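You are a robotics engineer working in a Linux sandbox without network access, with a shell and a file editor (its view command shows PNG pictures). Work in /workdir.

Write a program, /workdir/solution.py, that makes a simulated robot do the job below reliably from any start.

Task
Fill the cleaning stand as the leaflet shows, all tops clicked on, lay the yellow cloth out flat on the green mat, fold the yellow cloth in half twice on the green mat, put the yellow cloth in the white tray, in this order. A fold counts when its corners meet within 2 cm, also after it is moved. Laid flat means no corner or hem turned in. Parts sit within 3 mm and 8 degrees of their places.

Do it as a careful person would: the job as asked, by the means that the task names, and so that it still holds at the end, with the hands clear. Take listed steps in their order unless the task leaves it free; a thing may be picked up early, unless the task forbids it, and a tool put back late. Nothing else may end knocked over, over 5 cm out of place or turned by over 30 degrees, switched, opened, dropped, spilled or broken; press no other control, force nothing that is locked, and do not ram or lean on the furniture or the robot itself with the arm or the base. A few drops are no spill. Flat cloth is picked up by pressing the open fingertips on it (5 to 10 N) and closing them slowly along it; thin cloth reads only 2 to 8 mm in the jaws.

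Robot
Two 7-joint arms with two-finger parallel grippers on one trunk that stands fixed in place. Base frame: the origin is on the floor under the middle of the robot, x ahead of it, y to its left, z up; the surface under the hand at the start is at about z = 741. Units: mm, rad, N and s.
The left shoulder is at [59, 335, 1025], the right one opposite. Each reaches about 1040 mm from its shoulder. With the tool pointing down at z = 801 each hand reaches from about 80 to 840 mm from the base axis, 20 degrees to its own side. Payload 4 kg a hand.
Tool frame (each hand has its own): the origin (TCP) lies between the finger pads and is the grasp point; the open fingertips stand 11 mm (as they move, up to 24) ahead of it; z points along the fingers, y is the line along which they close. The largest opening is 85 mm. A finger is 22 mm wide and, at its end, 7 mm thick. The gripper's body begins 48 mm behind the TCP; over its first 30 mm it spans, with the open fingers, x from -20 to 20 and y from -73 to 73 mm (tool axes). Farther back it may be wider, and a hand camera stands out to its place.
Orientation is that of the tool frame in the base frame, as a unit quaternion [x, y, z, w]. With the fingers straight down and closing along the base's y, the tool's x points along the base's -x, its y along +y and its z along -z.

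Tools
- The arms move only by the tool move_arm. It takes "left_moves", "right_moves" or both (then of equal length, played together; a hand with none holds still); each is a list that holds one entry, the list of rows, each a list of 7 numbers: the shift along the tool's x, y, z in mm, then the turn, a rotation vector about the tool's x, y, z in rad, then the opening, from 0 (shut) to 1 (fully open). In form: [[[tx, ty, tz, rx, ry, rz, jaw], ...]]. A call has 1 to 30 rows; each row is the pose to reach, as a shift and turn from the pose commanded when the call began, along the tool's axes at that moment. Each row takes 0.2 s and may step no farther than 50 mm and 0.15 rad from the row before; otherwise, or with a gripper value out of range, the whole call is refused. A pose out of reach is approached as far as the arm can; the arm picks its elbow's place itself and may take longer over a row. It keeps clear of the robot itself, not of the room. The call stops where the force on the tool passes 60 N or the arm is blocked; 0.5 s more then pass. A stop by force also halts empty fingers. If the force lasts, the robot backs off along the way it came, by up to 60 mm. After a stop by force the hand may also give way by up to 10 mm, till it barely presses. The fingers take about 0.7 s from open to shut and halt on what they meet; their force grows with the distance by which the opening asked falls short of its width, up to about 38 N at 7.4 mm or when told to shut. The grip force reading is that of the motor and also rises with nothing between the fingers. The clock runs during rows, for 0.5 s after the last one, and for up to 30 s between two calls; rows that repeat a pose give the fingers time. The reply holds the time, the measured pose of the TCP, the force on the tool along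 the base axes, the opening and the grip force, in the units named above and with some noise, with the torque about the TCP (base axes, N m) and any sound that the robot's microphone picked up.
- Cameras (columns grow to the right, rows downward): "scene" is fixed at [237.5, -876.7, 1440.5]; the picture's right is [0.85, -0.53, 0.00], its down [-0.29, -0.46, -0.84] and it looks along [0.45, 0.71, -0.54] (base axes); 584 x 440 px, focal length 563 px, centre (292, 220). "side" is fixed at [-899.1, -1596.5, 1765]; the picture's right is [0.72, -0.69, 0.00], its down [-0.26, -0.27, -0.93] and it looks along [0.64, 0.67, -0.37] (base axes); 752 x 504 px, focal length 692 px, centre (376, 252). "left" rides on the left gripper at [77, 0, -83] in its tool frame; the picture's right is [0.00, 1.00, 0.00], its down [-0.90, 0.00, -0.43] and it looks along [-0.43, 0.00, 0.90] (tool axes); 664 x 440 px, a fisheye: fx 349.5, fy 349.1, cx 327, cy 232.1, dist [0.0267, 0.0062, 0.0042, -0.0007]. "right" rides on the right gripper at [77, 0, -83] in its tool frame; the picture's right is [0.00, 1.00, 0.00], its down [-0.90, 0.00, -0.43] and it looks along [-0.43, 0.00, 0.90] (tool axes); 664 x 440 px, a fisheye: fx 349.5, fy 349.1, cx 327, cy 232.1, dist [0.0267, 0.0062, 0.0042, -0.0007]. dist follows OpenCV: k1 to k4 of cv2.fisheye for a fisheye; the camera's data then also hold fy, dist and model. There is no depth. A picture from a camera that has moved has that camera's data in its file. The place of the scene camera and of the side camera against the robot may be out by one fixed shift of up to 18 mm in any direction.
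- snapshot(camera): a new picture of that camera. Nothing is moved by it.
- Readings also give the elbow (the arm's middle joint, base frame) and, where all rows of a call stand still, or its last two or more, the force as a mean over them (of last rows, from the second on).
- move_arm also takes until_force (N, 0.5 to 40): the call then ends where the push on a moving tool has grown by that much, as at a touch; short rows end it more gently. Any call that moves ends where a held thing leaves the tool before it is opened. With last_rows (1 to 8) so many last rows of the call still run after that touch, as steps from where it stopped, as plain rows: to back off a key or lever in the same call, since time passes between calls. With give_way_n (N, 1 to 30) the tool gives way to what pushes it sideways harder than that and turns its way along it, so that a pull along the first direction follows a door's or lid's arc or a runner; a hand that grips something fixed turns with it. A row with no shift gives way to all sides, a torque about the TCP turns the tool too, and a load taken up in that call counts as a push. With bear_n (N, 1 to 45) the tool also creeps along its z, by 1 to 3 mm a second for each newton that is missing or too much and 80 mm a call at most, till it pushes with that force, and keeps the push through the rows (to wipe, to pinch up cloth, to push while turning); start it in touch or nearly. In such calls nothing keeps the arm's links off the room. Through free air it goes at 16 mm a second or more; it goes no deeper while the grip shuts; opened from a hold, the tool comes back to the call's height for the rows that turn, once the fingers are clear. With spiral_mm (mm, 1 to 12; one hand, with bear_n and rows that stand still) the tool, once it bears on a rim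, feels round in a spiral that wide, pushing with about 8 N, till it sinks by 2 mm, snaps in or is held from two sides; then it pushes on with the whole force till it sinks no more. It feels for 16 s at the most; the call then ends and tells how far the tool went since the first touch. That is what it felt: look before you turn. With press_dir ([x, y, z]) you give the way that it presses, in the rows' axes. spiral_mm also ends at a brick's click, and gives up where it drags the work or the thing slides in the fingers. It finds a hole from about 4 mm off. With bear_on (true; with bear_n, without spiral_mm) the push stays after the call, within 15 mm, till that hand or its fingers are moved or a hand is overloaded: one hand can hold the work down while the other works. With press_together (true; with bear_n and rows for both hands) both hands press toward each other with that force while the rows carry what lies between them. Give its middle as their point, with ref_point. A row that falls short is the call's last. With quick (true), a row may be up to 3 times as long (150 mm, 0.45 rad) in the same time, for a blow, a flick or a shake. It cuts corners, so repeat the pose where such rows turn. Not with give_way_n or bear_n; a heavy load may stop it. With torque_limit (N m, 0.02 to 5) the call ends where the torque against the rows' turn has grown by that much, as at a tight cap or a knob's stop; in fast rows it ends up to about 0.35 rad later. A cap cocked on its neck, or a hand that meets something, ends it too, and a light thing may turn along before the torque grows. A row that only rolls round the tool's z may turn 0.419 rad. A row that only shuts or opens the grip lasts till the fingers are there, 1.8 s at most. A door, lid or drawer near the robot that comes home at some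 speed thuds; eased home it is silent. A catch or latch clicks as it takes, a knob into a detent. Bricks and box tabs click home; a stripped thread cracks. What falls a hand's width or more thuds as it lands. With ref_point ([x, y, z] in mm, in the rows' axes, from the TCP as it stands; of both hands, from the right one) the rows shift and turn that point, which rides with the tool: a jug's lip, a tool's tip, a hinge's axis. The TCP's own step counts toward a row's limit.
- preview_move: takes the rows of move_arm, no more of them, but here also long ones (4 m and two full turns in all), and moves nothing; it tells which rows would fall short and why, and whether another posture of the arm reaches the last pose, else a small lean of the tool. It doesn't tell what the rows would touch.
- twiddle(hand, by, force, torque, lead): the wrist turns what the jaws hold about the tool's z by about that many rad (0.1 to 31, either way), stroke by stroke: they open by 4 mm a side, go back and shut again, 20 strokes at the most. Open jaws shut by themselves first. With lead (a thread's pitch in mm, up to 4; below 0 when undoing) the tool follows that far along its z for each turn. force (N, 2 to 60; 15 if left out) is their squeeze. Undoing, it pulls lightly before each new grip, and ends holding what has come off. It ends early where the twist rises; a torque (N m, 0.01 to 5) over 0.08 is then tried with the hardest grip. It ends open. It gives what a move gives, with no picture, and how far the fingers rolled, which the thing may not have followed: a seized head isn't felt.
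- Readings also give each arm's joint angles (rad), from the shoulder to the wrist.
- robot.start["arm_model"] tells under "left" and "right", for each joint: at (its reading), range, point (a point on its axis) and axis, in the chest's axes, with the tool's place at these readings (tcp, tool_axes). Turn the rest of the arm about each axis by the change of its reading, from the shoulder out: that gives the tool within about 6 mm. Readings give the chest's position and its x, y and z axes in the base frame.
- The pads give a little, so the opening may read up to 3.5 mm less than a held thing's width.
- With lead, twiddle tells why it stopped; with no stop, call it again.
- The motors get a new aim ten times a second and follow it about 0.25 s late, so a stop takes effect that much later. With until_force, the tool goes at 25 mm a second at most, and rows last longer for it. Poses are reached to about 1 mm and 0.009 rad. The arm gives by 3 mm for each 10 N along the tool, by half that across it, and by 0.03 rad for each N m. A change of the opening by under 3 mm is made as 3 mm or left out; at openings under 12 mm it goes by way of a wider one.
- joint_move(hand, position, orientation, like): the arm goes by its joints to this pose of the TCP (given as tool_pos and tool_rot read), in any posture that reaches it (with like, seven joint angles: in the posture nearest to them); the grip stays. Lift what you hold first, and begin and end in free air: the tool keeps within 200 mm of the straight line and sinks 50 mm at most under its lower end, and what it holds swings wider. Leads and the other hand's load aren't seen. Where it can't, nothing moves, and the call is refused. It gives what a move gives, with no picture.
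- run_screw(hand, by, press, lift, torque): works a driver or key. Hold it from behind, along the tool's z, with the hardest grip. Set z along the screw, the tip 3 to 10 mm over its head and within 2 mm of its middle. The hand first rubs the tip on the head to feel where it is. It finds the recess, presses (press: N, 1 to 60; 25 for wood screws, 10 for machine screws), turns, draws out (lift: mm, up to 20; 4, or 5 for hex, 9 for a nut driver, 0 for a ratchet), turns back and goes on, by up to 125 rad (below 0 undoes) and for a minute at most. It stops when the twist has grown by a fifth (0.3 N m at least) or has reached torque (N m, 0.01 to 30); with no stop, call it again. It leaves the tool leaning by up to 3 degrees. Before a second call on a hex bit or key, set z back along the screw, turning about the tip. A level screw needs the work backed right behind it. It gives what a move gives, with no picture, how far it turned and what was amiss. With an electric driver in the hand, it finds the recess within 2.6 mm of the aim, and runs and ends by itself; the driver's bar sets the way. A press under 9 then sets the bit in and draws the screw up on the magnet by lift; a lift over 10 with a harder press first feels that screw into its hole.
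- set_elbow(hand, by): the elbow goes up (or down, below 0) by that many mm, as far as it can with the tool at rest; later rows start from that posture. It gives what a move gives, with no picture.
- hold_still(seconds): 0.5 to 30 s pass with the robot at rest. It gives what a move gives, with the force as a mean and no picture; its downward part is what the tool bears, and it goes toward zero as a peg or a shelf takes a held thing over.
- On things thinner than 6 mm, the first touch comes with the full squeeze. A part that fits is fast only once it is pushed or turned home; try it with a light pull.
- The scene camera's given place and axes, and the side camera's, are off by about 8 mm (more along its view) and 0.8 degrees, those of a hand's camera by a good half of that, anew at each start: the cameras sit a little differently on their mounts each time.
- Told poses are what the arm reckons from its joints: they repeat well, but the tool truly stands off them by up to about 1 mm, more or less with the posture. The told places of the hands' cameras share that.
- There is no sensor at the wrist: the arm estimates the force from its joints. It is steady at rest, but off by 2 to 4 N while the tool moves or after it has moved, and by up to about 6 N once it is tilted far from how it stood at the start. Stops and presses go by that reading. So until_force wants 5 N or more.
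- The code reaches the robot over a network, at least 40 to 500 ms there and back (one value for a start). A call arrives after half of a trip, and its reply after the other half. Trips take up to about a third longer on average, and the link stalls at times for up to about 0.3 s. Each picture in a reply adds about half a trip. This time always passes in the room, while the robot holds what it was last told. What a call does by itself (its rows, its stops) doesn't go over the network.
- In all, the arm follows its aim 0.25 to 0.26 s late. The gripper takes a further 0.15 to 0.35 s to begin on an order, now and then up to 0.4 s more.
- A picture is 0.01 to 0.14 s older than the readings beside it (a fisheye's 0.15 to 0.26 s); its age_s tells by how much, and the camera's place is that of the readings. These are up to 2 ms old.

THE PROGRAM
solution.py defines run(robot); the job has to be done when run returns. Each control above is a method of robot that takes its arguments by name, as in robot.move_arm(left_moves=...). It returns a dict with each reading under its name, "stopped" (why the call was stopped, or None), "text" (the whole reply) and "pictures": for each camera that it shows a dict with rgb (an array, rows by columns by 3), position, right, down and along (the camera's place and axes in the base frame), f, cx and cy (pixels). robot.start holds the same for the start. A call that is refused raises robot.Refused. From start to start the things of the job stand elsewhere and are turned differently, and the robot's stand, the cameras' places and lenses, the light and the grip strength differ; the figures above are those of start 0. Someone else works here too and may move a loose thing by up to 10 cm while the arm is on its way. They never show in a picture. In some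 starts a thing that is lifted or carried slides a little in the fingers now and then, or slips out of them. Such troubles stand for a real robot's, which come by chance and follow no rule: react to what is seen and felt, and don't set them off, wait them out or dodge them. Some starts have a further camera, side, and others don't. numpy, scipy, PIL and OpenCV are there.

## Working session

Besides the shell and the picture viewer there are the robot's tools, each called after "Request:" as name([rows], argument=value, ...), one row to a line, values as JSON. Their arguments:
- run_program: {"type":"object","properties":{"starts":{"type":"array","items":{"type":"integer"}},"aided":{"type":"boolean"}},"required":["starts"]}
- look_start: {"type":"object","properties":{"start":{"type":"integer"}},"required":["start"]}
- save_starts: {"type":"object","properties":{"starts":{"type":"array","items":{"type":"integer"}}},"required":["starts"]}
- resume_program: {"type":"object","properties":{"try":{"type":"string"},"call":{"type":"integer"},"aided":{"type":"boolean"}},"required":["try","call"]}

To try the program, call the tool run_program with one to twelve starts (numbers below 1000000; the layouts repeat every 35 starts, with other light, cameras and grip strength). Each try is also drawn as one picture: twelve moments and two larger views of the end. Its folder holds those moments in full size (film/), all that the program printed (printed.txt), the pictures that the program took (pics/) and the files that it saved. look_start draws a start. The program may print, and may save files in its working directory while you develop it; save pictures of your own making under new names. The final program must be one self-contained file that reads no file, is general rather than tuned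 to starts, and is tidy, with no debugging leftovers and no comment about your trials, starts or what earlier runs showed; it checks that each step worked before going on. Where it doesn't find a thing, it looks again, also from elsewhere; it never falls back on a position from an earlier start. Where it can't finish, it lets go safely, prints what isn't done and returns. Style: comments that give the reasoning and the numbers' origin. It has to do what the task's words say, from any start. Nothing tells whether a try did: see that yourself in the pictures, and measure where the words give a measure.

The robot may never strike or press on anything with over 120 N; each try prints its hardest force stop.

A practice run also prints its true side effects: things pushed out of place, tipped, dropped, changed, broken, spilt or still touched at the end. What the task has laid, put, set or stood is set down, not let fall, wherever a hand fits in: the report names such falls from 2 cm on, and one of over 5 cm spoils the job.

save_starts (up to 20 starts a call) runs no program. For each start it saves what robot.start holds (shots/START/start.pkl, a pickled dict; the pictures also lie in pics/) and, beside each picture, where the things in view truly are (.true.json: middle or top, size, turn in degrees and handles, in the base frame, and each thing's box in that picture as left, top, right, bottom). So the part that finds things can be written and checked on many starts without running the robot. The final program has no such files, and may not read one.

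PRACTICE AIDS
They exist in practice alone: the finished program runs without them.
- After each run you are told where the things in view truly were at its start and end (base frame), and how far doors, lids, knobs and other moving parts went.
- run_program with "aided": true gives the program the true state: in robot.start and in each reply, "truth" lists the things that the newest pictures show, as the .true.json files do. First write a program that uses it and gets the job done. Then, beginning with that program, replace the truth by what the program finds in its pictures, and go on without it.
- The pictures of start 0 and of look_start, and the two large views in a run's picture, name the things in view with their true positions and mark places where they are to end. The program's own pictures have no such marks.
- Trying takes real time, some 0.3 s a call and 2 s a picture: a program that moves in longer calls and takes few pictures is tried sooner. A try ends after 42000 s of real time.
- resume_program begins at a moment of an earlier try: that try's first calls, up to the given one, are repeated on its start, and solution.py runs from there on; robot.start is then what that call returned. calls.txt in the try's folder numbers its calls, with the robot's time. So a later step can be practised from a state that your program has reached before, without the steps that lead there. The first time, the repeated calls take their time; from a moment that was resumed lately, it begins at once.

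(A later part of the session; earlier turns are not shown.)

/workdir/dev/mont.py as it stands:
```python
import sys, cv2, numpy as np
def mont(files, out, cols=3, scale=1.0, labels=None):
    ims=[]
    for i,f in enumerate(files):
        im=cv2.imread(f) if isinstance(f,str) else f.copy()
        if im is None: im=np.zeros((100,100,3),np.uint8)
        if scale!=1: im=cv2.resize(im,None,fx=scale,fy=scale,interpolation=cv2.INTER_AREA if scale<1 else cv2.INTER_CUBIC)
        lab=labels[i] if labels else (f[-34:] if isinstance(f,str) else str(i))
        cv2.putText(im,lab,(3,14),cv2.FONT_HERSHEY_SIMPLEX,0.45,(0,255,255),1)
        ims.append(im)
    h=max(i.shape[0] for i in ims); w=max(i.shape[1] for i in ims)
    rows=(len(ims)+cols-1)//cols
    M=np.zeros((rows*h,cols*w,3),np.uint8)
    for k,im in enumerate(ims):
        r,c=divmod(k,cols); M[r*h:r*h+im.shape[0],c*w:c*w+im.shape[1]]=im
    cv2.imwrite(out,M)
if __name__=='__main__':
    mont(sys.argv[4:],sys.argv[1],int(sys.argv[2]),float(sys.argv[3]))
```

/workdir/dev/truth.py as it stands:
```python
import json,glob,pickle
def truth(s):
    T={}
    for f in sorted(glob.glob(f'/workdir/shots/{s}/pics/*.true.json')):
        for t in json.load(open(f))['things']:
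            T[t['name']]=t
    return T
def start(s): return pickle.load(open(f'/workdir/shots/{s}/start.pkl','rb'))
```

```bash
cd /workdir; python3 -c "
import sys; sys.path.insert(0,'dev')
from truth import *
import numpy as np
names=['screen spray bottle','dust blower bulb','glue remover bottle','swab tube','lens brush','spray cap','blower nozzle','dropper cap','swab cap']
allp=[]
for s in range(35):
    T=truth(s); d=start(s)
    P=np.array([T[n]['centre'][:2] for n in names if n in T])
    D=np.linalg.norm(P[:,None]-P[None],axis=2)+np.eye(len(P))*1e3
    m=T['green mat']; a=np.radians(m['yaw']+90); R=np.array([[np.cos(a),np.sin(a)],[-np.sin(a),np.cos(a)]])
    Q=(P-m['top'][:2])@R.T; allp.append(Q)
    rel=lambda n,k='centre': np.round(R@(np.array(T[n][k][:2])-m['top'][:2])) if n in T else None
    print(s,[T[n]['tilt'] if n in T else None for n in names],'mind',int(D.min()),rel('cleaning stand'),rel('tray','top'),rel('yellow cloth'),[k for k in T if k not in names+['green mat','tray','cleaning stand','yellow cloth']], [round(d['pictures'][c]['f']) for c in d['pictures']],d['pictures']['left']['rgb'].shape)
allp=np.vstack(allp); print(allp.min(0),allp.max(0))
print(truth(1))
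"
python3 -c "
import sys; sys.path.insert(0,'dev')
from truth import *
import numpy as np
from scipy.spatial.transform import Rotation as Ro
for s in range(0,40,3):
    d=start(s)
    for h in ('left',):
        R=Ro.from_quat(d[h+'_tool_rot']).as_matrix(); p=d['pictures'][h]
        print(s,d['left_tool_pos'],d['right_tool_pos'],np.round(R.T@(p['position']-d[h+'_tool_pos']),1),np.round(R.T@p['along'],3),p['cx'],p['cy'],p.get('model'),d['chest position'])
"
```

```text
0 [0, 0, 0, 0, 0, 0, 90, 90, 0] mind 49 [ 72. 329.] [ 204. -355.] [ -71. -389.] [] [563, 350, 350, 692] (440, 664, 3)
1 [0, 0, 0, 0, 0, 0, 90, 90, 0] mind 57 [ 73. 330.] [ 273. -318.] [ -86. -339.] ['leaflet'] [484, 350, 350, 632] (440, 664, 3)
2 [0, 0, 0, 0, 0, 0, 90, 90, 0] mind 53 [ 71. 330.] [ 223. -330.] [ -63. -334.] [] [553, 350, 350, 692] (440, 664, 3)
3 [0, 0, 0, 0, 0, 0, 90, 90, 0] mind 59 [ 68. 331.] [ 174. -377.] [-122. -338.] [] [506, 350, 350, 692] (440, 664, 3)
4 [0, 0, 0, 0, 0, 0, 90, 90, 0] mind 51 [ 68. 330.] [ 241. -320.] [ -52. -369.] [] [559, 350, 350, 551] (440, 664, 3)
5 [0, 0, 0, 0, 0, 0, 90, 90, 0] mind 44 [ 67. 330.] [ 166. -352.] [ -66. -341.] ['white tray'] [427, 350, 350, 574] (440, 664, 3)
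6 [0, 0, 0, 0, 0, 0, 90, 90, 0] mind 47 [ 73. 329.] [ 123. -381.] [-130. -330.] ['white tray'] [604, 350, 350, 692] (440, 664, 3)
7 [0, 0, 0, 0, 0, 0, 90, 90, 0] mind 58 [ 71. 330.] [ 167. -364.] [ -82. -354.] [] [505, 350, 350, 692] (440, 664, 3)
8 [0, 0, 0, 0, 0, 0, 90, 90, 0] mind 52 [ 72. 329.] [ 295. -306.] [-140. -392.] [] [590, 350, 350, 616] (440, 664, 3)
9 [0, 0, 0, 0, 0, 0, 90, 90, 0] mind 51 [ 69. 330.] [ 234. -328.] [ -96. -369.] [] [590, 350, 350, 600] (440, 664, 3)
10 [0, 0, 0, 0, 0, 0, 90, 90, 0] mind 55 [ 73. 329.] [ 245. -328.] [ -86. -408.] [] [604, 350, 350, 652] (440, 664, 3)
11 [0, 0, 0, 0, 0, 0, 90, 90, 0] mind 60 [ 73. 330.] [ 235. -333.] [ -77. -374.] [] [604, 350, 350, 692] (440, 664, 3)
12 [0, 0, 0, 0, 0, 0, 90, 90, 0] mind 48 [ 70. 329.] [ 206. -328.] [ -75. -355.] ['white tray'] [538, 350, 350, 692] (440, 664, 3)
13 [0, 0, 0, 0, 0, 0, 90, 90, 0] mind 52 [ 67. 330.] [ 263. -306.] [-106. -418.] [] [544, 350, 350, 692] (440, 664, 3)
14 [0, 0, 0, 0, 0, 0, 90, 90, 0] mind 49 [ 73. 329.] [ 159. -348.] [ -64. -400.] [] [584, 350, 350, 675] (440, 664, 3)
15 [0, 0, 0, 0, 0, 0, 90, 90, 0] mind 62 [ 72. 329.] [ 168. -336.] [-130. -338.] ['white tray'] [604, 350, 350, 691] (440, 664, 3)
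16 [0, 0, 0, 0, 0, 0, 90, 90, 0] mind 59 [ 68. 330.] [ 134. -379.] [-131. -347.] ['white tray'] [489, 350, 350, 650] (440, 664, 3)
17 [0, 0, 0, 0, 0, 0, 90, 90, 0] mind 45 [ 72. 330.] [ 286. -275.] [-106. -407.] [] [604, 350, 350, 595] (440, 664, 3)
18 [0, 0, 0, 0, 0, 0, 90, 90, 0] mind 41 [ 70. 330.] [ 289. -316.] [-119. -384.] [] [592, 350, 350, 692] (440, 664, 3)
19 [0, 0, 0, 0, 0, 0, 90, 90, 0] mind 60 [ 69. 330.] [ 255. -332.] [ -62. -354.] [] [362, 350, 350, 692] (440, 664, 3)
20 [0, 0, 0, 0, 0, 0, 90, 90, 0] mind 56 None [ 241. -325.] [ -76. -393.] [] [462, 350, 350, 692] (440, 664, 3)
21 [0, 0, 0, 0, 0, 0, 90, 90, 0] mind 58 [ 70. 330.] [ 185. -358.] [ -64. -419.] [] [466, 350, 350, 631] (440, 664, 3)
22 [0, 0, 0, 0, 0, 0, 90, 90, 0] mind 43 [ 71. 330.] [ 268. -333.] [ -77. -340.] [] [465, 350, 350, 659] (440, 664, 3)
23 [0, 0, 0, 0, 0, 0, 90, 90, 0] mind 51 [ 68. 331.] [ 125. -382.] [-120. -371.] [] [604, 350, 350, 659] (440, 664, 3)
24 [0, 0, 0, 0, 0, 0, 90, 90, 0] mind 51 [ 71. 330.] [ 161. -369.] [ -97. -365.] [] [525, 350, 350, 684] (440, 664, 3)
25 [0, 0, 0, 0, 0, 0, 90, 90, 0] mind 50 [ 70. 330.] [ 305. -277.] [ -90. -408.] [] [604, 350, 350, 692] (440, 664, 3)
26 [0, 0, 0, 0, 0, 0, 90, 90, 0] mind 59 [ 69. 331.] [ 225. -345.] [-130. -333.] [] [590, 350, 350, 692] (440, 664, 3)
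27 [0, 0, 0, 0, 0, 0, 90, 90, 0] mind 51 [ 74. 330.] [ 124. -364.] [-111. -327.] ['white tray'] [604, 350, 350, 657] (440, 664, 3)
28 [4, 0, 0, 0, 0, 0, 90, 90, 0] mind 44 [ 71. 330.] [ 210. -357.] [ -67. -360.] [] [447, 350, 350, 609] (440, 664, 3)
29 [0, 0, 0, 0, 0, 0, 90, 90, 0] mind 49 [ 71. 330.] [ 224. -356.] [ -85. -394.] ['white tray'] [460, 350, 350, 692] (440, 664, 3)
30 [0, 0, 0, 0, 0, 0, 90, 90, 0] mind 44 [ 70. 331.] [ 286. -305.] [ -48. -341.] ['leaflet'] [528, 350, 350, 560] (440, 664, 3)
31 [0, 0, 0, 0, 0, 0, 90, 90, 0] mind 47 [ 68. 331.] [ 170. -344.] [-101. -380.] ['white tray'] [443, 350, 350, 690] (440, 664, 3)
32 [0, 0, 0, 0, 0, 0, 90, 90, 0] mind 61 [ 68. 331.] [ 171. -366.] [ -91. -413.] [] [519, 350, 350, 622] (440, 664, 3)
33 [0, 0, 0, 90, 0, 0, 90, 90, 0] mind 36 [ 68. 330.] [ 235. -338.] [-120. -323.] [] [549, 350, 350, 692] (440, 664, 3)
34 [0, 0, 0, 0, 0, 0, 90, 90, 0] mind 41 [ 72. 330.] [ 196. -354.] [ -77. -335.] ['leaflet'] [582, 350, 350, 692] (440, 664, 3)
[-227.09634018  110.11564047] [151.50453292 516.86384065]
{'screen spray bottle': {'name': 'screen spray bottle', 'centre': [509.0, 422.0, 779.0], 'size': [34.0, 34.0, 88.0], 'yaw': -73.0, 'tilt': 0, 'foot_top_z': [735.0, 823.0], 'box': [146, 234, 167, 279]}, 'dust blower bulb': {'name': 'dust blower bulb', 'centre': [516.0, 265.0, 776.0], 'size': [45.0, 45.0, 81.0], 'yaw': -130.0, 'tilt': 0, 'foot_top_z': [735.0, 816.0], 'box': [179, 257, 204, 303]}, 'glue remover bottle': {'name': 'glue remover bottle', 'centre': [427.0, 496.0, 769.0], 'size': [24.0, 24.0, 68.0], 'yaw': 167.0, 'tilt': 0, 'foot_top_z': [735.0, 803.0], 'box': [95, 243, 111, 277]}, 'swab tube': {'name': 'swab tube', 'centre': [544.0, 377.0, 772.0], 'size': [20.0, 20.0, 74.0], 'yaw': -44.0, 'tilt': 0, 'foot_top_z': [735.0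, 809.0], 'box': [176, 243, 187, 278]}, 'lens brush': {'name': 'lens brush', 'centre': [588.0, 294.0, 770.0], 'size': [16.0, 16.0, 69.0], 'yaw': -103.0, 'tilt': 0, 'foot_top_z': [735.0, 804.0], 'box': [216, 252, 227, 287]}, 'spray cap': {'name': 'spray cap', 'centre': [601.0, 369.0, 748.0], 'size': [25.0, 25.0, 26.0], 'yaw': -54.0, 'tilt': 0, 'foot_top_z': [735.0, 761.0], 'box': [205, 260, 218, 276]}, 'blower nozzle': {'name': 'blower nozzle', 'centre': [567.0, 494.0, 743.0], 'size': [16.0, 16.0, 42.0], 'yaw': -120.0, 'tilt': 90, 'foot_top_z': [735.0, 751.0], 'box': [169, 251, 176, 261]}, 'dropper cap': {'name': 'dropper cap', 'centre': [430.0, 265.0, 744.0], 'size': [17.0, 17.0, 21.0], 'yaw': -1.0, 'tilt': 90, 'foot_top_z': [735.0, 752.0], 'box': [140, 301, 155, 313]}, 'swab cap': {'name': 'swab cap', 'centre': [408.0, 319.0, 744.0], 'size': [21.0, 21.0, 18.0], 'yaw': 169.0, 'tilt': 0, 'foot_top_z': [735.0, 753.0], 'box': [117, 294, 130, 308]}, 'yellow cloth': {'name': 'yellow cloth', 'centre': [592.0, -299.0, 753.0], 'corners': [[674.0, -316.0, 745.0], [651.0, -238.0, 746.0], [492.0, -239.0, 738.0], [575.0, -417.0, 746.0]], 'top_z': 793.0, 'own_corners': [[651.0, -238.0, 746.0], [662.0, -316.0, 737.0], [543.0, -359.0, 736.0], [497.0, -226.0, 736.0]], 'lies_open': 0.28, 'box': [343, 370, 506, 476]}, 'green mat': {'name': 'green mat', 'top': [636.0, 48.0, 737.0], 'size': [392.0, 392.0], 'yaw': -83.0}, 'tray': {'name': 'tray', 'top': [946.0, -234.0, 739.0], 'size': [209.0, 209.0], 'yaw': -58.0}, 'cleaning stand': {'name': 'cleaning stand', 'centre': [668.0, 384.0, 750.0], 'size': [212.0, 56.0, 30.0], 'yaw': -83.0, 'tilt': 0, 'foot_top_z': [735.0, 765.0], 'box': [200, 238, 279, 280]}, 'leaflet': {'name': 'leaflet', 'centre': [935.0, 308.0, 868.0], 'size': [420.0, 193.0, 265.0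], 'yaw': -81.0, 'tilt': 0, 'foot_top_z': [735.0, 1001.0], 'box': [269, 126, 462, 283]}}
0 [491.7, 231.9, 1009.9] [448.4, -100.9, 1083.8] [ 76.4  -2.  -82.9] [-0.43   0.001  0.903] 327.0 232.1 fisheye [0.1, -0.1, 1024.9]
3 [517.2, 355.0, 992.5] [533.0, -102.3, 990.0] [ 76.6  -1.9 -83. ] [-0.431 -0.002  0.902] 327.0 232.1 fisheye [0.1, -0.1, 1024.8]
6 [459.7, 289.7, 1087.7] [504.6, -202.6, 1015.2] [ 76.1  -2.1 -83. ] [-0.428  0.001  0.904] 327.0 232.1 fisheye [0.1, 0.2, 1024.7]
9 [484.7, 245.0, 1073.8] [444.2, -118.3, 1062.5] [ 76.5  -1.8 -82.8] [-0.429 -0.001  0.903] 327.0 232.1 fisheye [0.0, 0.1, 1024.7]
12 [476.7, 259.0, 1042.7] [526.7, -133.1, 984.5] [ 76.3  -1.9 -82.9] [-0.431 -0.002  0.902] 327.0 232.1 fisheye [0.1, 0.1, 1025.0]
15 [500.7, 211.7, 1028.8] [516.5, -168.8, 1025.2] [ 76.6  -2.  -83. ] [-0.429  0.001  0.903] 327.0 232.1 fisheye [0.0, 0.1, 1024.7]
18 [478.9, 255.9, 1077.2] [424.0, -177.6, 1072.7] [ 81.2  -1.9 -80.6] [-0.43   0.002  0.903] 327.0 232.1 fisheye [0.2, 0.0, 1024.8]
21 [471.8, 270.6, 1054.7] [507.6, -192.9, 1035.2] [ 76.7  -2.  -82.7] [-0.431 -0.001  0.902] 327.0 232.1 fisheye [0.1, 0.1, 1024.8]
24 [505.8, 199.7, 987.6] [428.8, -167.4, 1057.7] [ 76.3  -1.9 -82.6] [-0.429 -0.002  0.903] 327.0 232.1 fisheye [0.0, 0.0, 1024.8]
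27 [474.5, 264.8, 1035.6] [527.3, -129.0, 1015.8] [ 76.3  -2.2 -82.8] [-0.43   0.001  0.903] 327.0 232.1 fisheye [0.2, 0.0, 1024.7]
30 [512.2, 361.7, 1054.5] [441.5, -126.7, 1079.3] [ 76.5  -2.3 -82.9] [-0.43   0.001  0.903] 327.0 232.1 fisheye [0.1, 0.2, 1024.8]
33 [468.4, 275.3, 1033.0] [446.2, -111.4, 1079.3] [ 76.5  -1.6 -82.8] [-0.43  -0.     0.903] 327.0 232.1 fisheye [0.1, 0.1, 1024.6]
36 [537.0, 323.1, 1006.3] [445.2, -113.6, 1077.2] [ 76.4  -1.9 -83. ] [-0.43  -0.001  0.903] 327.0 232.1 fisheye [-0.0, 0.0, 1024.9]
39 [430.5, 163.9, 1058.3] [497.1, -219.3, 1049.4] [ 76.5  -2.  -83. ] [-0.43   0.001  0.903] 327.0 232.1 fisheye [-0.1, 0.1, 1024.7]
```

```bash
cd /workdir; cat > dev/lib0.py <<'E'
import numpy as np, cv2, pickle, time
from scipy.spatial.transform import Rotation as Rot, Slerp

def unit(v):
    v=np.asarray(v,float); return v/np.linalg.norm(v)
def down(yaw=0.0, lean=0.0):
    R=np.diag([-1.0,1,-1])
    return Rot.from_euler('z',yaw).as_matrix()@Rot.from_euler('y',-lean).as_matrix()@R
class Rig:
    def __init__(s,robot):
        s.robot=robot; s.last=robot.start; s.jaw={'left':1.0,'right':1.0}; s.log=[]
    def pos(s,h): return np.array(s.last[h+'_tool_pos'],float)
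    def rot(s,h): return Rot.from_quat(s.last[h+'_tool_rot']).as_matrix()
    def go(s,h,p,R=None,jaw=None,step=45,turn=0.14,**kw):
        while True:
            p0,R0=s.pos(h),s.rot(h)
            if R is None: R=R0
            if jaw is not None: s.jaw[h]=jaw
            d=R0.T@(np.asarray(p,float)-p0); w=Rot.from_matrix(R0.T@R).as_rotvec()
            n=max(1,int(np.ceil(max(np.linalg.norm(d)/step,np.linalg.norm(w)/turn))))
            rows=[[*map(float,d*k/n),*map(float,w*k/n),s.jaw[h]] for k in range(1,min(n,30)+1)]
            t=time.time()
            r=s.robot.move_arm(**{h+'_moves':[rows]},**kw); s.last=r
            print('go',h,np.round(p),'->',r[h+'_tool_pos'],r['stopped'],'F',r[h+'_contact_force'],'op',r[h+'_opening'],'t',r['time_s'],'real %.1f'%(time.time()-t),list(r.get('pictures',{})))
            if n<=30 or r['stopped']: return r
    def snap(s,c):
        t=time.time()
        r=s.robot.snapshot(camera=c)
        print('snap real %.1f'%(time.time()-t))
        s.log.append(r); return r
E
cat dev/lib0.py > solution.py; cat >> solution.py <<'E'
def run(robot):
    g=Rig(robot)
    r=g.go('left',[620,200,1000],down(0,0.65)); print(r['text'], r.keys())
    r=g.snap('left'); print(r['text'],r.keys())
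    g.go('left',[770,310,950],down(0,0.65)); g.snap('left')
    g.go('left',[760,110,950],down(0,0.65)); g.snap('left')
    g.go('left',[730,110,850],down(0,0.65)); g.snap('left')
    g.go('left',[730,300,880],down(0,0.55)); g.snap('left')
    g.go('left',[675,336,900],down(0,0)); g.snap('left')
    g.go('left',[675,336,900],down(0,-0.44)); g.snap('left')
    g.go('left',[590,300,860],down(0,0)); g.snap('left')
    g.go('left',[520,340,860],down(0,0)); g.snap('left')
    g.go('left',[470,430,870],down(0,0)); g.snap('left')
    g.go('left',[400,400,860],down(0,0.6)); g.snap('left')
    g.go('left',[400,300,850],down(0,0.6)); g.snap('left')
    g.go('left',[540,380,1000],down(0,0)); g.snap('left')
    g.go('right',[520,-374,900],down(0,0)); g.snap('right')
    g.go('right',[400,-374,850],down(0,0.5)); g.snap('right')
    pickle.dump(g.log,open('log.pkl','wb'))
E
```

```text
(no output)
```

Request:
run_program(starts=[0], aided=true)

```text
start 0: the program ran to its end; ended at 31 s after 30 calls; force stops 0; side effects: none; picture: runs/003_start0/film.png
truly, at the start (base frame, mm): screen spray bottle middle [447.0, 433.0, 783.0], turned -11.0 degrees; dust blower bulb middle [584.0, 410.0, 780.0], turned -148.0 degrees; glue remover bottle middle [454.0, 357.0, 773.0], turned -65.0 degrees; swab tube middle [455.0, 510.0, 776.0], turned -33.0 degrees; lens brush middle [438.0, 301.0, 774.0], turned -79.0 degrees; spray cap middle [518.0, 258.0, 752.0], turned 13.0 degrees; blower nozzle middle [590.0, 303.0, 747.0], turned -52.0 degrees; dropper cap middle [519.0, 337.0, 748.0], turned -89.0 degrees; swab cap middle [444.0, 252.0, 748.0], turned 75.0 degrees; yellow cloth middle [495.0, -374.0, 758.0], its own corners [[580.0, -338.0, 740.0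], [553.0, -418.0, 740.0], [424.0, -395.0, 740.0], [416.0, -272.0, 740.0]], 29% lying open; green mat top [586.0, 11.0, 741.0], turned -93.0 degrees; tray top [771.0, -354.0, 743.0], turned -55.0 degrees; cleaning stand middle [675.0, 336.0, 754.0], turned -93.0 degrees
truly, at the end (base frame, mm): screen spray bottle middle [447.0, 433.0, 783.0], turned -11.0 degrees; dust blower bulb middle [584.0, 410.0, 780.0], turned -148.0 degrees; glue remover bottle middle [454.0, 357.0, 773.0], turned -65.0 degrees; swab tube middle [455.0, 510.0, 776.0], turned -33.0 degrees; lens brush middle [438.0, 301.0, 774.0], turned -79.0 degrees; spray cap middle [518.0, 258.0, 752.0], turned 13.0 degrees; blower nozzle middle [590.0, 303.0, 747.0], turned -52.0 degrees; dropper cap middle [519.0, 337.0, 748.0], turned -89.0 degrees; swab cap middle [444.0, 252.0, 748.0], turned 75.0 degrees; yellow cloth middle [495.0, -374.0, 758.0], its own corners [[580.0, -338.0, 740.0], [553.0, -418.0, 740.0], [424.0, -395.0, 740.0], [416.0, -272.0, 740.0]], 29% lying open; green mat top [586.0, 11.0, 741.0], turned -93.0 degrees; tray top [771.0, -354.0, 743.0], turned -55.0 degrees; cleaning stand middle [675.0, 336.0, 754.0], turned -93.0 degrees; teal mailer left inner wall middle [487.0, -597.0, 741.0], turned to 0.0 degrees (shut 90.0, open 0.0); teal mailer left wall top middle [485.0, -634.0, 741.0], turned to 0.0 degrees (shut 90.0, open 0.0); teal mailer left front ear middle [382.0, -674.0, 741.0], turned to -0.0 degrees (shut 90.0, open 0.0)
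truly, parts that move: teal mailer left inner wall turns from 90 (shut) to 0 (open) degrees: 0 at the start, 0 to 0 on the way, 0 at the end; teal mailer left wall top turns from 90 (shut) to 0 (open) degrees: 0 at the start, 0 to 0 on the way, 0 at the end; teal mailer left front ear turns from 90 (shut) to 0 (open) degrees: -0 at the start, -0 to -0 on the way, -0 at the end
', 'left_joint angles', 'left_elbow', 'right_tool_pos', 'right_tool_rot', 'right_contact_force', 'right_ft_torque', 'right_opening', 'right_gripper_force', 'right_joint angles', 'right_elbow', "left joints allow a turn about the tool's z of", 'chest position', 'chest axes', 'truth', 'pictures'])
snap real 0.8
taken dict_keys(['stopped', 'text', 'taken', 'truth', 'pictures'])
go left [770 310 950] -> [768.8, 309.5, 950.2] None F [-0.6, 1.0, -1.1] op 85.2 t 4.5 real 1.3 []
snap real 0.6
go left [760 110 950] -> [760.2, 108.6, 949.1] None F [0.3, 1.6, -0.3] op 85.2 t 6.7 real 1.0 []
snap real 0.7
go left [730 110 850] -> [730.2, 112.5, 849.2] None F [-0.3, -0.8, -0.1] op 85.2 t 9.0 real 1.0 []
snap real 0.6
go left [730 300 880] -> [731.4, 298.6, 881.0] None F [-0.1, -1.1, -1.3] op 85.2 t 10.9 real 0.9 []
snap real 0.7
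go left [675 336 900] -> [675.8, 337.3, 899.5] None F [1.7, 0.9, 0.2] op 85.2 t 12.7 real 0.8 []
snap real 0.7
go left [675 336 900] -> [673.2, 335.7, 898.9] None F [1.0, 0.5, 0.7] op 85.2 t 15.4 real 1.2 []
snap real 0.7
go left [590 300 860] -> [589.4, 299.9, 861.3] None F [0.0, 1.1, -0.4] op 85.2 t 17.8 real 1.1 []
snap real 0.7
go left [520 340 860] -> [545.8, 322.2, 859.3] stopped in row 2 (left hand): the arm was blocked (upper arm on something outside); the commanded pose is now the measured one F [-0.4, 0.5, 0.8] op 85.2 t 19.2 real 0.7 []
snap real 0.7
go left [470 430 870] -> [538.2, 318.7, 857.4] stopped in row 2 (left hand): the arm was blocked (upper arm on something outside); the commanded pose is now the measured one F [1.7, 1.0, 0.9] op 85.2 t 20.4 real 0.6 []
snap real 0.8
go left [400 400 860] -> [533.4, 317.4, 856.1] stopped in row 2 (left hand): the arm was blocked; the commanded pose is now the measured one F [1.0, 0.4, 0.8] op 85.2 t 21.6 real 0.7 []
snap real 0.8
go left [400 300 850] -> [526.1, 306.2, 854.3] stopped in row 2 (left hand): the arm was blocked (upper arm on something outside); the commanded pose is now the measured one F [0.1, 1.2, 0.1] op 85.2 t 22.9 real 0.7 []
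snap real 0.9
go left [ 540  380 1000] -> [527.5, 305.3, 870.2] stopped in row 2 (left hand): the arm was blocked; the commanded pose is now the measured one F [-0.4, 1.5, 1.9] op 85.2 t 24.4 real 0.7 []
snap real 0.7
go right [ 520 -374  900] -> [520.0, -372.9, 900.3] None F [0.7, -1.7, 1.2] op 85.2 t 27.6 real 1.8 []
snap real 0.8
go right [ 400 -374  850] -> [410.6, -374.4, 854.1] None F [1.1, -1.7, 0.5] op 85.2 t 31.0 real 1.9 []
snap real 0.8
```

```bash
cd /workdir; ls runs/003_start0 runs/003_start0/*/; head -50 runs/003_start0/printed.txt | cut -c1-600; cut -c1-200 runs/003_start0/calls.txt | head -40
```

```text
runs/003_start0:
calls.txt
film
film.png
log.pkl
pics
printed.txt
solution.py

runs/003_start0/film/:
00_0s.png
01_7s.png
02_7s.png
03_13s.png
04_13s.png
05_18s.png
06_18s.png
07_23s.png
08_23s.png
09_31s.png
10_31s.png
11_31s.png

runs/003_start0/pics/:
000_left.json
000_left.png
000_right.json
000_right.png
000_scene.json
000_scene.png
000_side.json
000_side.png
002_left.json
002_left.png
004_left.json
004_left.png
007_left.json
007_left.png
009_left.json
009_left.png
011_left.json
011_left.png
014_left.json
014_left.png
016_left.json
016_left.png
019_left.json
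019_left.png
021_left.json
021_left.png
023_left.json
023_left.png
025_left.json
025_left.png
028_left.json
028_left.png
030_left.json
030_left.png
032_right.json
032_right.png
035_right.json
035_right.png
go left [ 620  200 1000] -> [620.2, 200.5, 1000.5] None F [1.2, -1.2, -0.4] op 85.2 t 1.9 real 1.0 []
time_s: 1.9
left_tool_pos: [620.2, 200.5, 1000.5]
left_tool_rot: [0.002, 0.948, 0.0, 0.32]
left_contact_force: [1.2, -1.2, -0.4]
left_ft_torque: [0.42, 0.26, -0.04]
left_opening: 85.2
left_gripper_force: 0.1
left_joint angles: [0.152, 0.339, -0.234, 1.836, 0.712, 0.445, 2.227]
left_elbow: [197.9, 315.0, 1422.1]
right_tool_pos: [448.5, -100.9, 1083.7]
right_tool_rot: [0.001, 1.0, 0.0, 0.0]
right_contact_force: [1.0, -1.1, -0.1]
right_ft_torque: [0.26, 0.18, -0.05]
right_opening: 85.2
right_gripper_force: 0.1
right_joint angles: [0.192, 0.382, -0.522, 1.316, 0.187, 1.492, 2.445]
right_elbow: [212.1, -306.9, 1415.8]
left joints allow a turn about the tool's z of: [1.047, -6.283]
chest position: [0.1, -0.1, 1024.9]
chest axes: [[1.0, 0.0, 0.0], [0.0, 1.0, 0.0], [0.0, 0.0, 1.0]] dict_keys(['stopped', 'text', 'time_s', 'left_tool_pos', 'left_tool_rot', 'left_contact_force', 'left_ft_torque', 'left_opening', 'left_gripper_force', 'left_joint angles', 'left_elbow', 'right_tool_pos', 'right_tool_rot', 'right_contact_force', 'right_ft_torque', 'right_opening', 'right_gripper_force', 'right_joint angles', 'right_elbow', "left joints allow a turn about the tool's z of", 'chest position', 'chest axes', 'truth', 'pictures'])
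snap real 0.8
taken dict_keys(['stopped', 'text', 'taken', 'truth', 'pictures'])
go left [770 310 950] -> [768.8, 309.5, 950.2] None F [-0.6, 1.0, -1.1] op 85.2 t 4.5 real 1.3 []
snap real 0.6
go left [760 110 950] -> [760.2, 108.6, 949.1] None F [0.3, 1.6, -0.3] op 85.2 t 6.7 real 1.0 []
snap real 0.7
go left [730 110 850] -> [730.2, 112.5, 849.2] None F [-0.3, -0.8, -0.1] op 85.2 t 9.0 real 1.0 []
snap real 0.6
go left [730 300 880] -> [731.4, 298.6, 881.0] None F [-0.1, -1.1, -1.3] op 85.2 t 10.9 real 0.9 []
snap real 0.7
go left [675 336 900] -> [675.8, 337.3, 899.5] None F [1.7, 0.9, 0.2] op 85.2 t 12.7 real 0.8 []
snap real 0.7
go left [675 336 900] -> [673.2, 335.7, 898.9] None F [1.0, 0.5, 0.7] op 85.2 t 15.4 real 1.2 []
snap real 0.7
go left [590 300 860] -> [589.4, 299.9, 861.3] None F [0.0, 1.1, -0.4] op 85.2 t 17.8 real 1.1 []
snap real 0.7
go left [520 340 860] -> [545.8, 322.2, 859.3] stopped in row 2 (left hand): the arm was blocked (upper arm on something outside); the commanded pose is now the measured one F [-0.4, 0.5, 0.8] op 85.2 t 19.2 real 0.7 []
snap real 0.7
go left [470 430 870] -> [538.2, 318.7, 857.4] stopped in row 2 (left hand): the arm was blocked (upper arm on something outside); the commanded pose is now the measured one F [1.7, 1.0, 0.9] op 85.2 t 20.4 real 0.6 []
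snap real 0.8
go left [400 400 860] -> [533.4, 317.4, 856.1] stopped in row 2 (left hand): the arm was blocked; the commanded pose is now the measured one F [1.0, 0.4, 0.8] op 85.2 t 21.6 real 0.7 []
snap real 0.8
go left [400 300 850] -> [526.1, 306.2, 854.3] stopped in row 2 (left hand): the arm was blocked (upper arm on something outside); the commanded pose is now the measured one F [0.1, 1.2, 0.1] op 85.2 t 22.9 real 0.7 []
snap real 0.9
go left [ 540  380 1000] -> [527.5, 305.3, 870.2] stopped in row 2 (left hand): the arm was blocked; the commanded pose is now the measured one F [-0.4, 1.5, 1.9] op 85.2 t 24.4 real 0.7 []
snap real 0.7
go right [ 520 -374  900] -> [520.0, -372.9, 900.3] None F [0.7, -1.7, 1.2] op 85.2 t 27.6 real 1.8 []
snap real 0.8
go right [ 400 -374  850] -> [410.6, -374.4, 854.1] None F [1.1, -1.7, 0.5] op 85.2 t 31.0 real 1.9 []
1 1.9 s move_arm
2 2.1 s snapshot
3 4.5 s move_arm
4 4.7 s snapshot
5 6.7 s move_arm
6 6.9 s snapshot
7 9.0 s move_arm
8 9.1 s snapshot
9 10.9 s move_arm
10 11.1 s snapshot
11 12.7 s move_arm
12 12.9 s snapshot
13 15.4 s move_arm
14 15.6 s snapshot
15 17.8 s move_arm
16 17.9 s snapshot
17 19.2 s move_arm
18 19.4 s snapshot
19 20.4 s move_arm
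20 20.6 s snapshot
21 21.6 s move_arm
22 21.8 s snapshot
23 22.9 s move_arm
24 23.3 s snapshot
25 24.4 s move_arm
26 24.5 s snapshot
27 27.6 s move_arm
28 27.8 s snapshot
29 31.0 s move_arm
30 31.1 s snapshot
```

View /workdir/runs/003_start0/film.png

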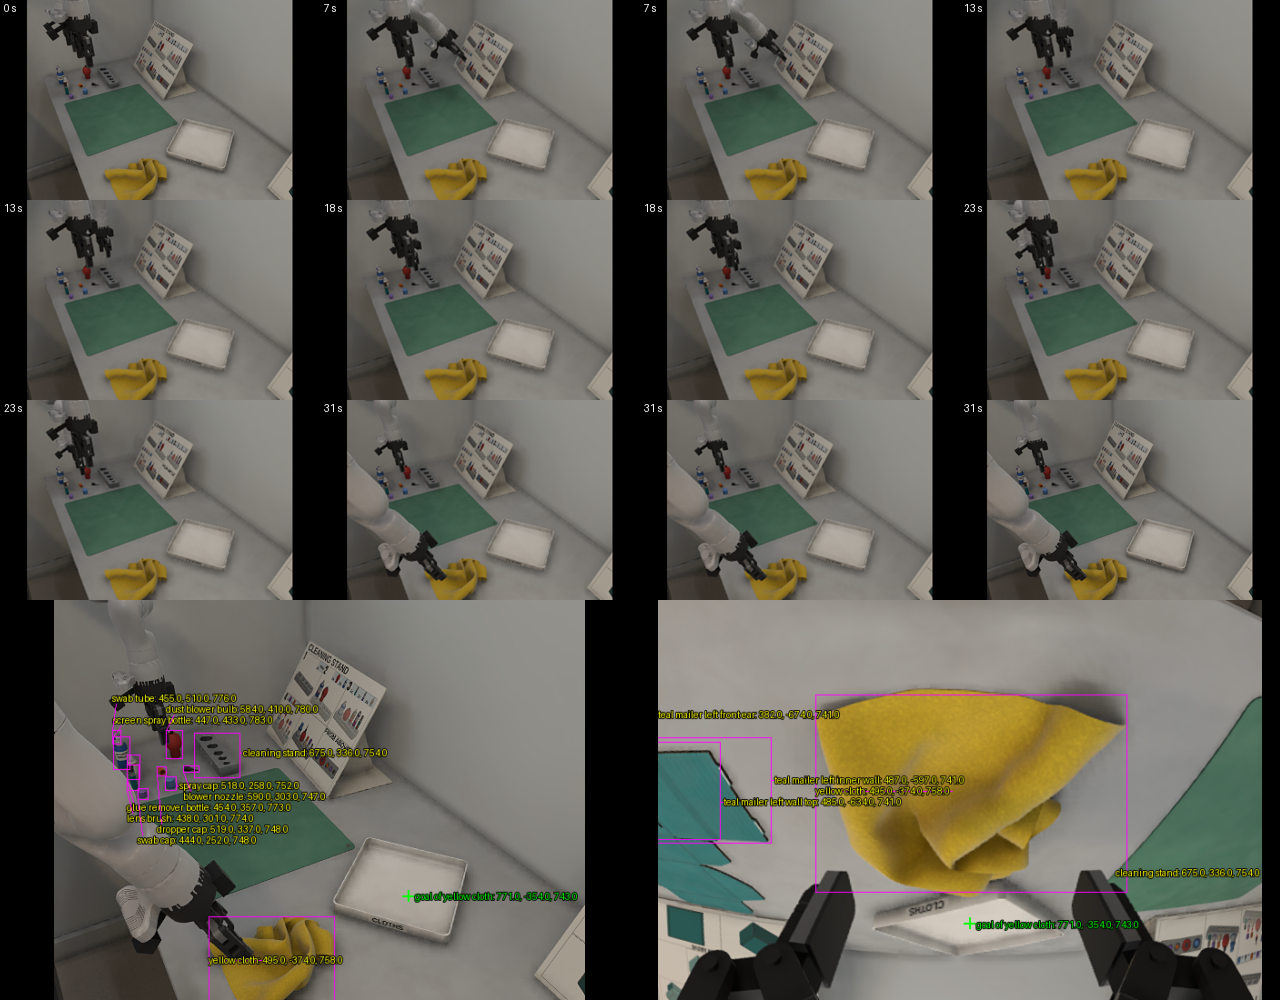

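```bash
cd /workdir; python3 -c "
import sys; sys.path.insert(0,'dev')
from mont import *
d='runs/003_start0/pics/'
mont([cv2.imread(d+f'{k:03d}_left.png')[::-1,::-1] for k in (2,4,7,9,11,14)],'view/a.png',2,1.5)
mont([cv2.imread(d+f'{k:03d}_left.png')[::-1,::-1] for k in (16,19,21,28)],'view/b.png',2,1.5)
"
```

```text
(no output)
```

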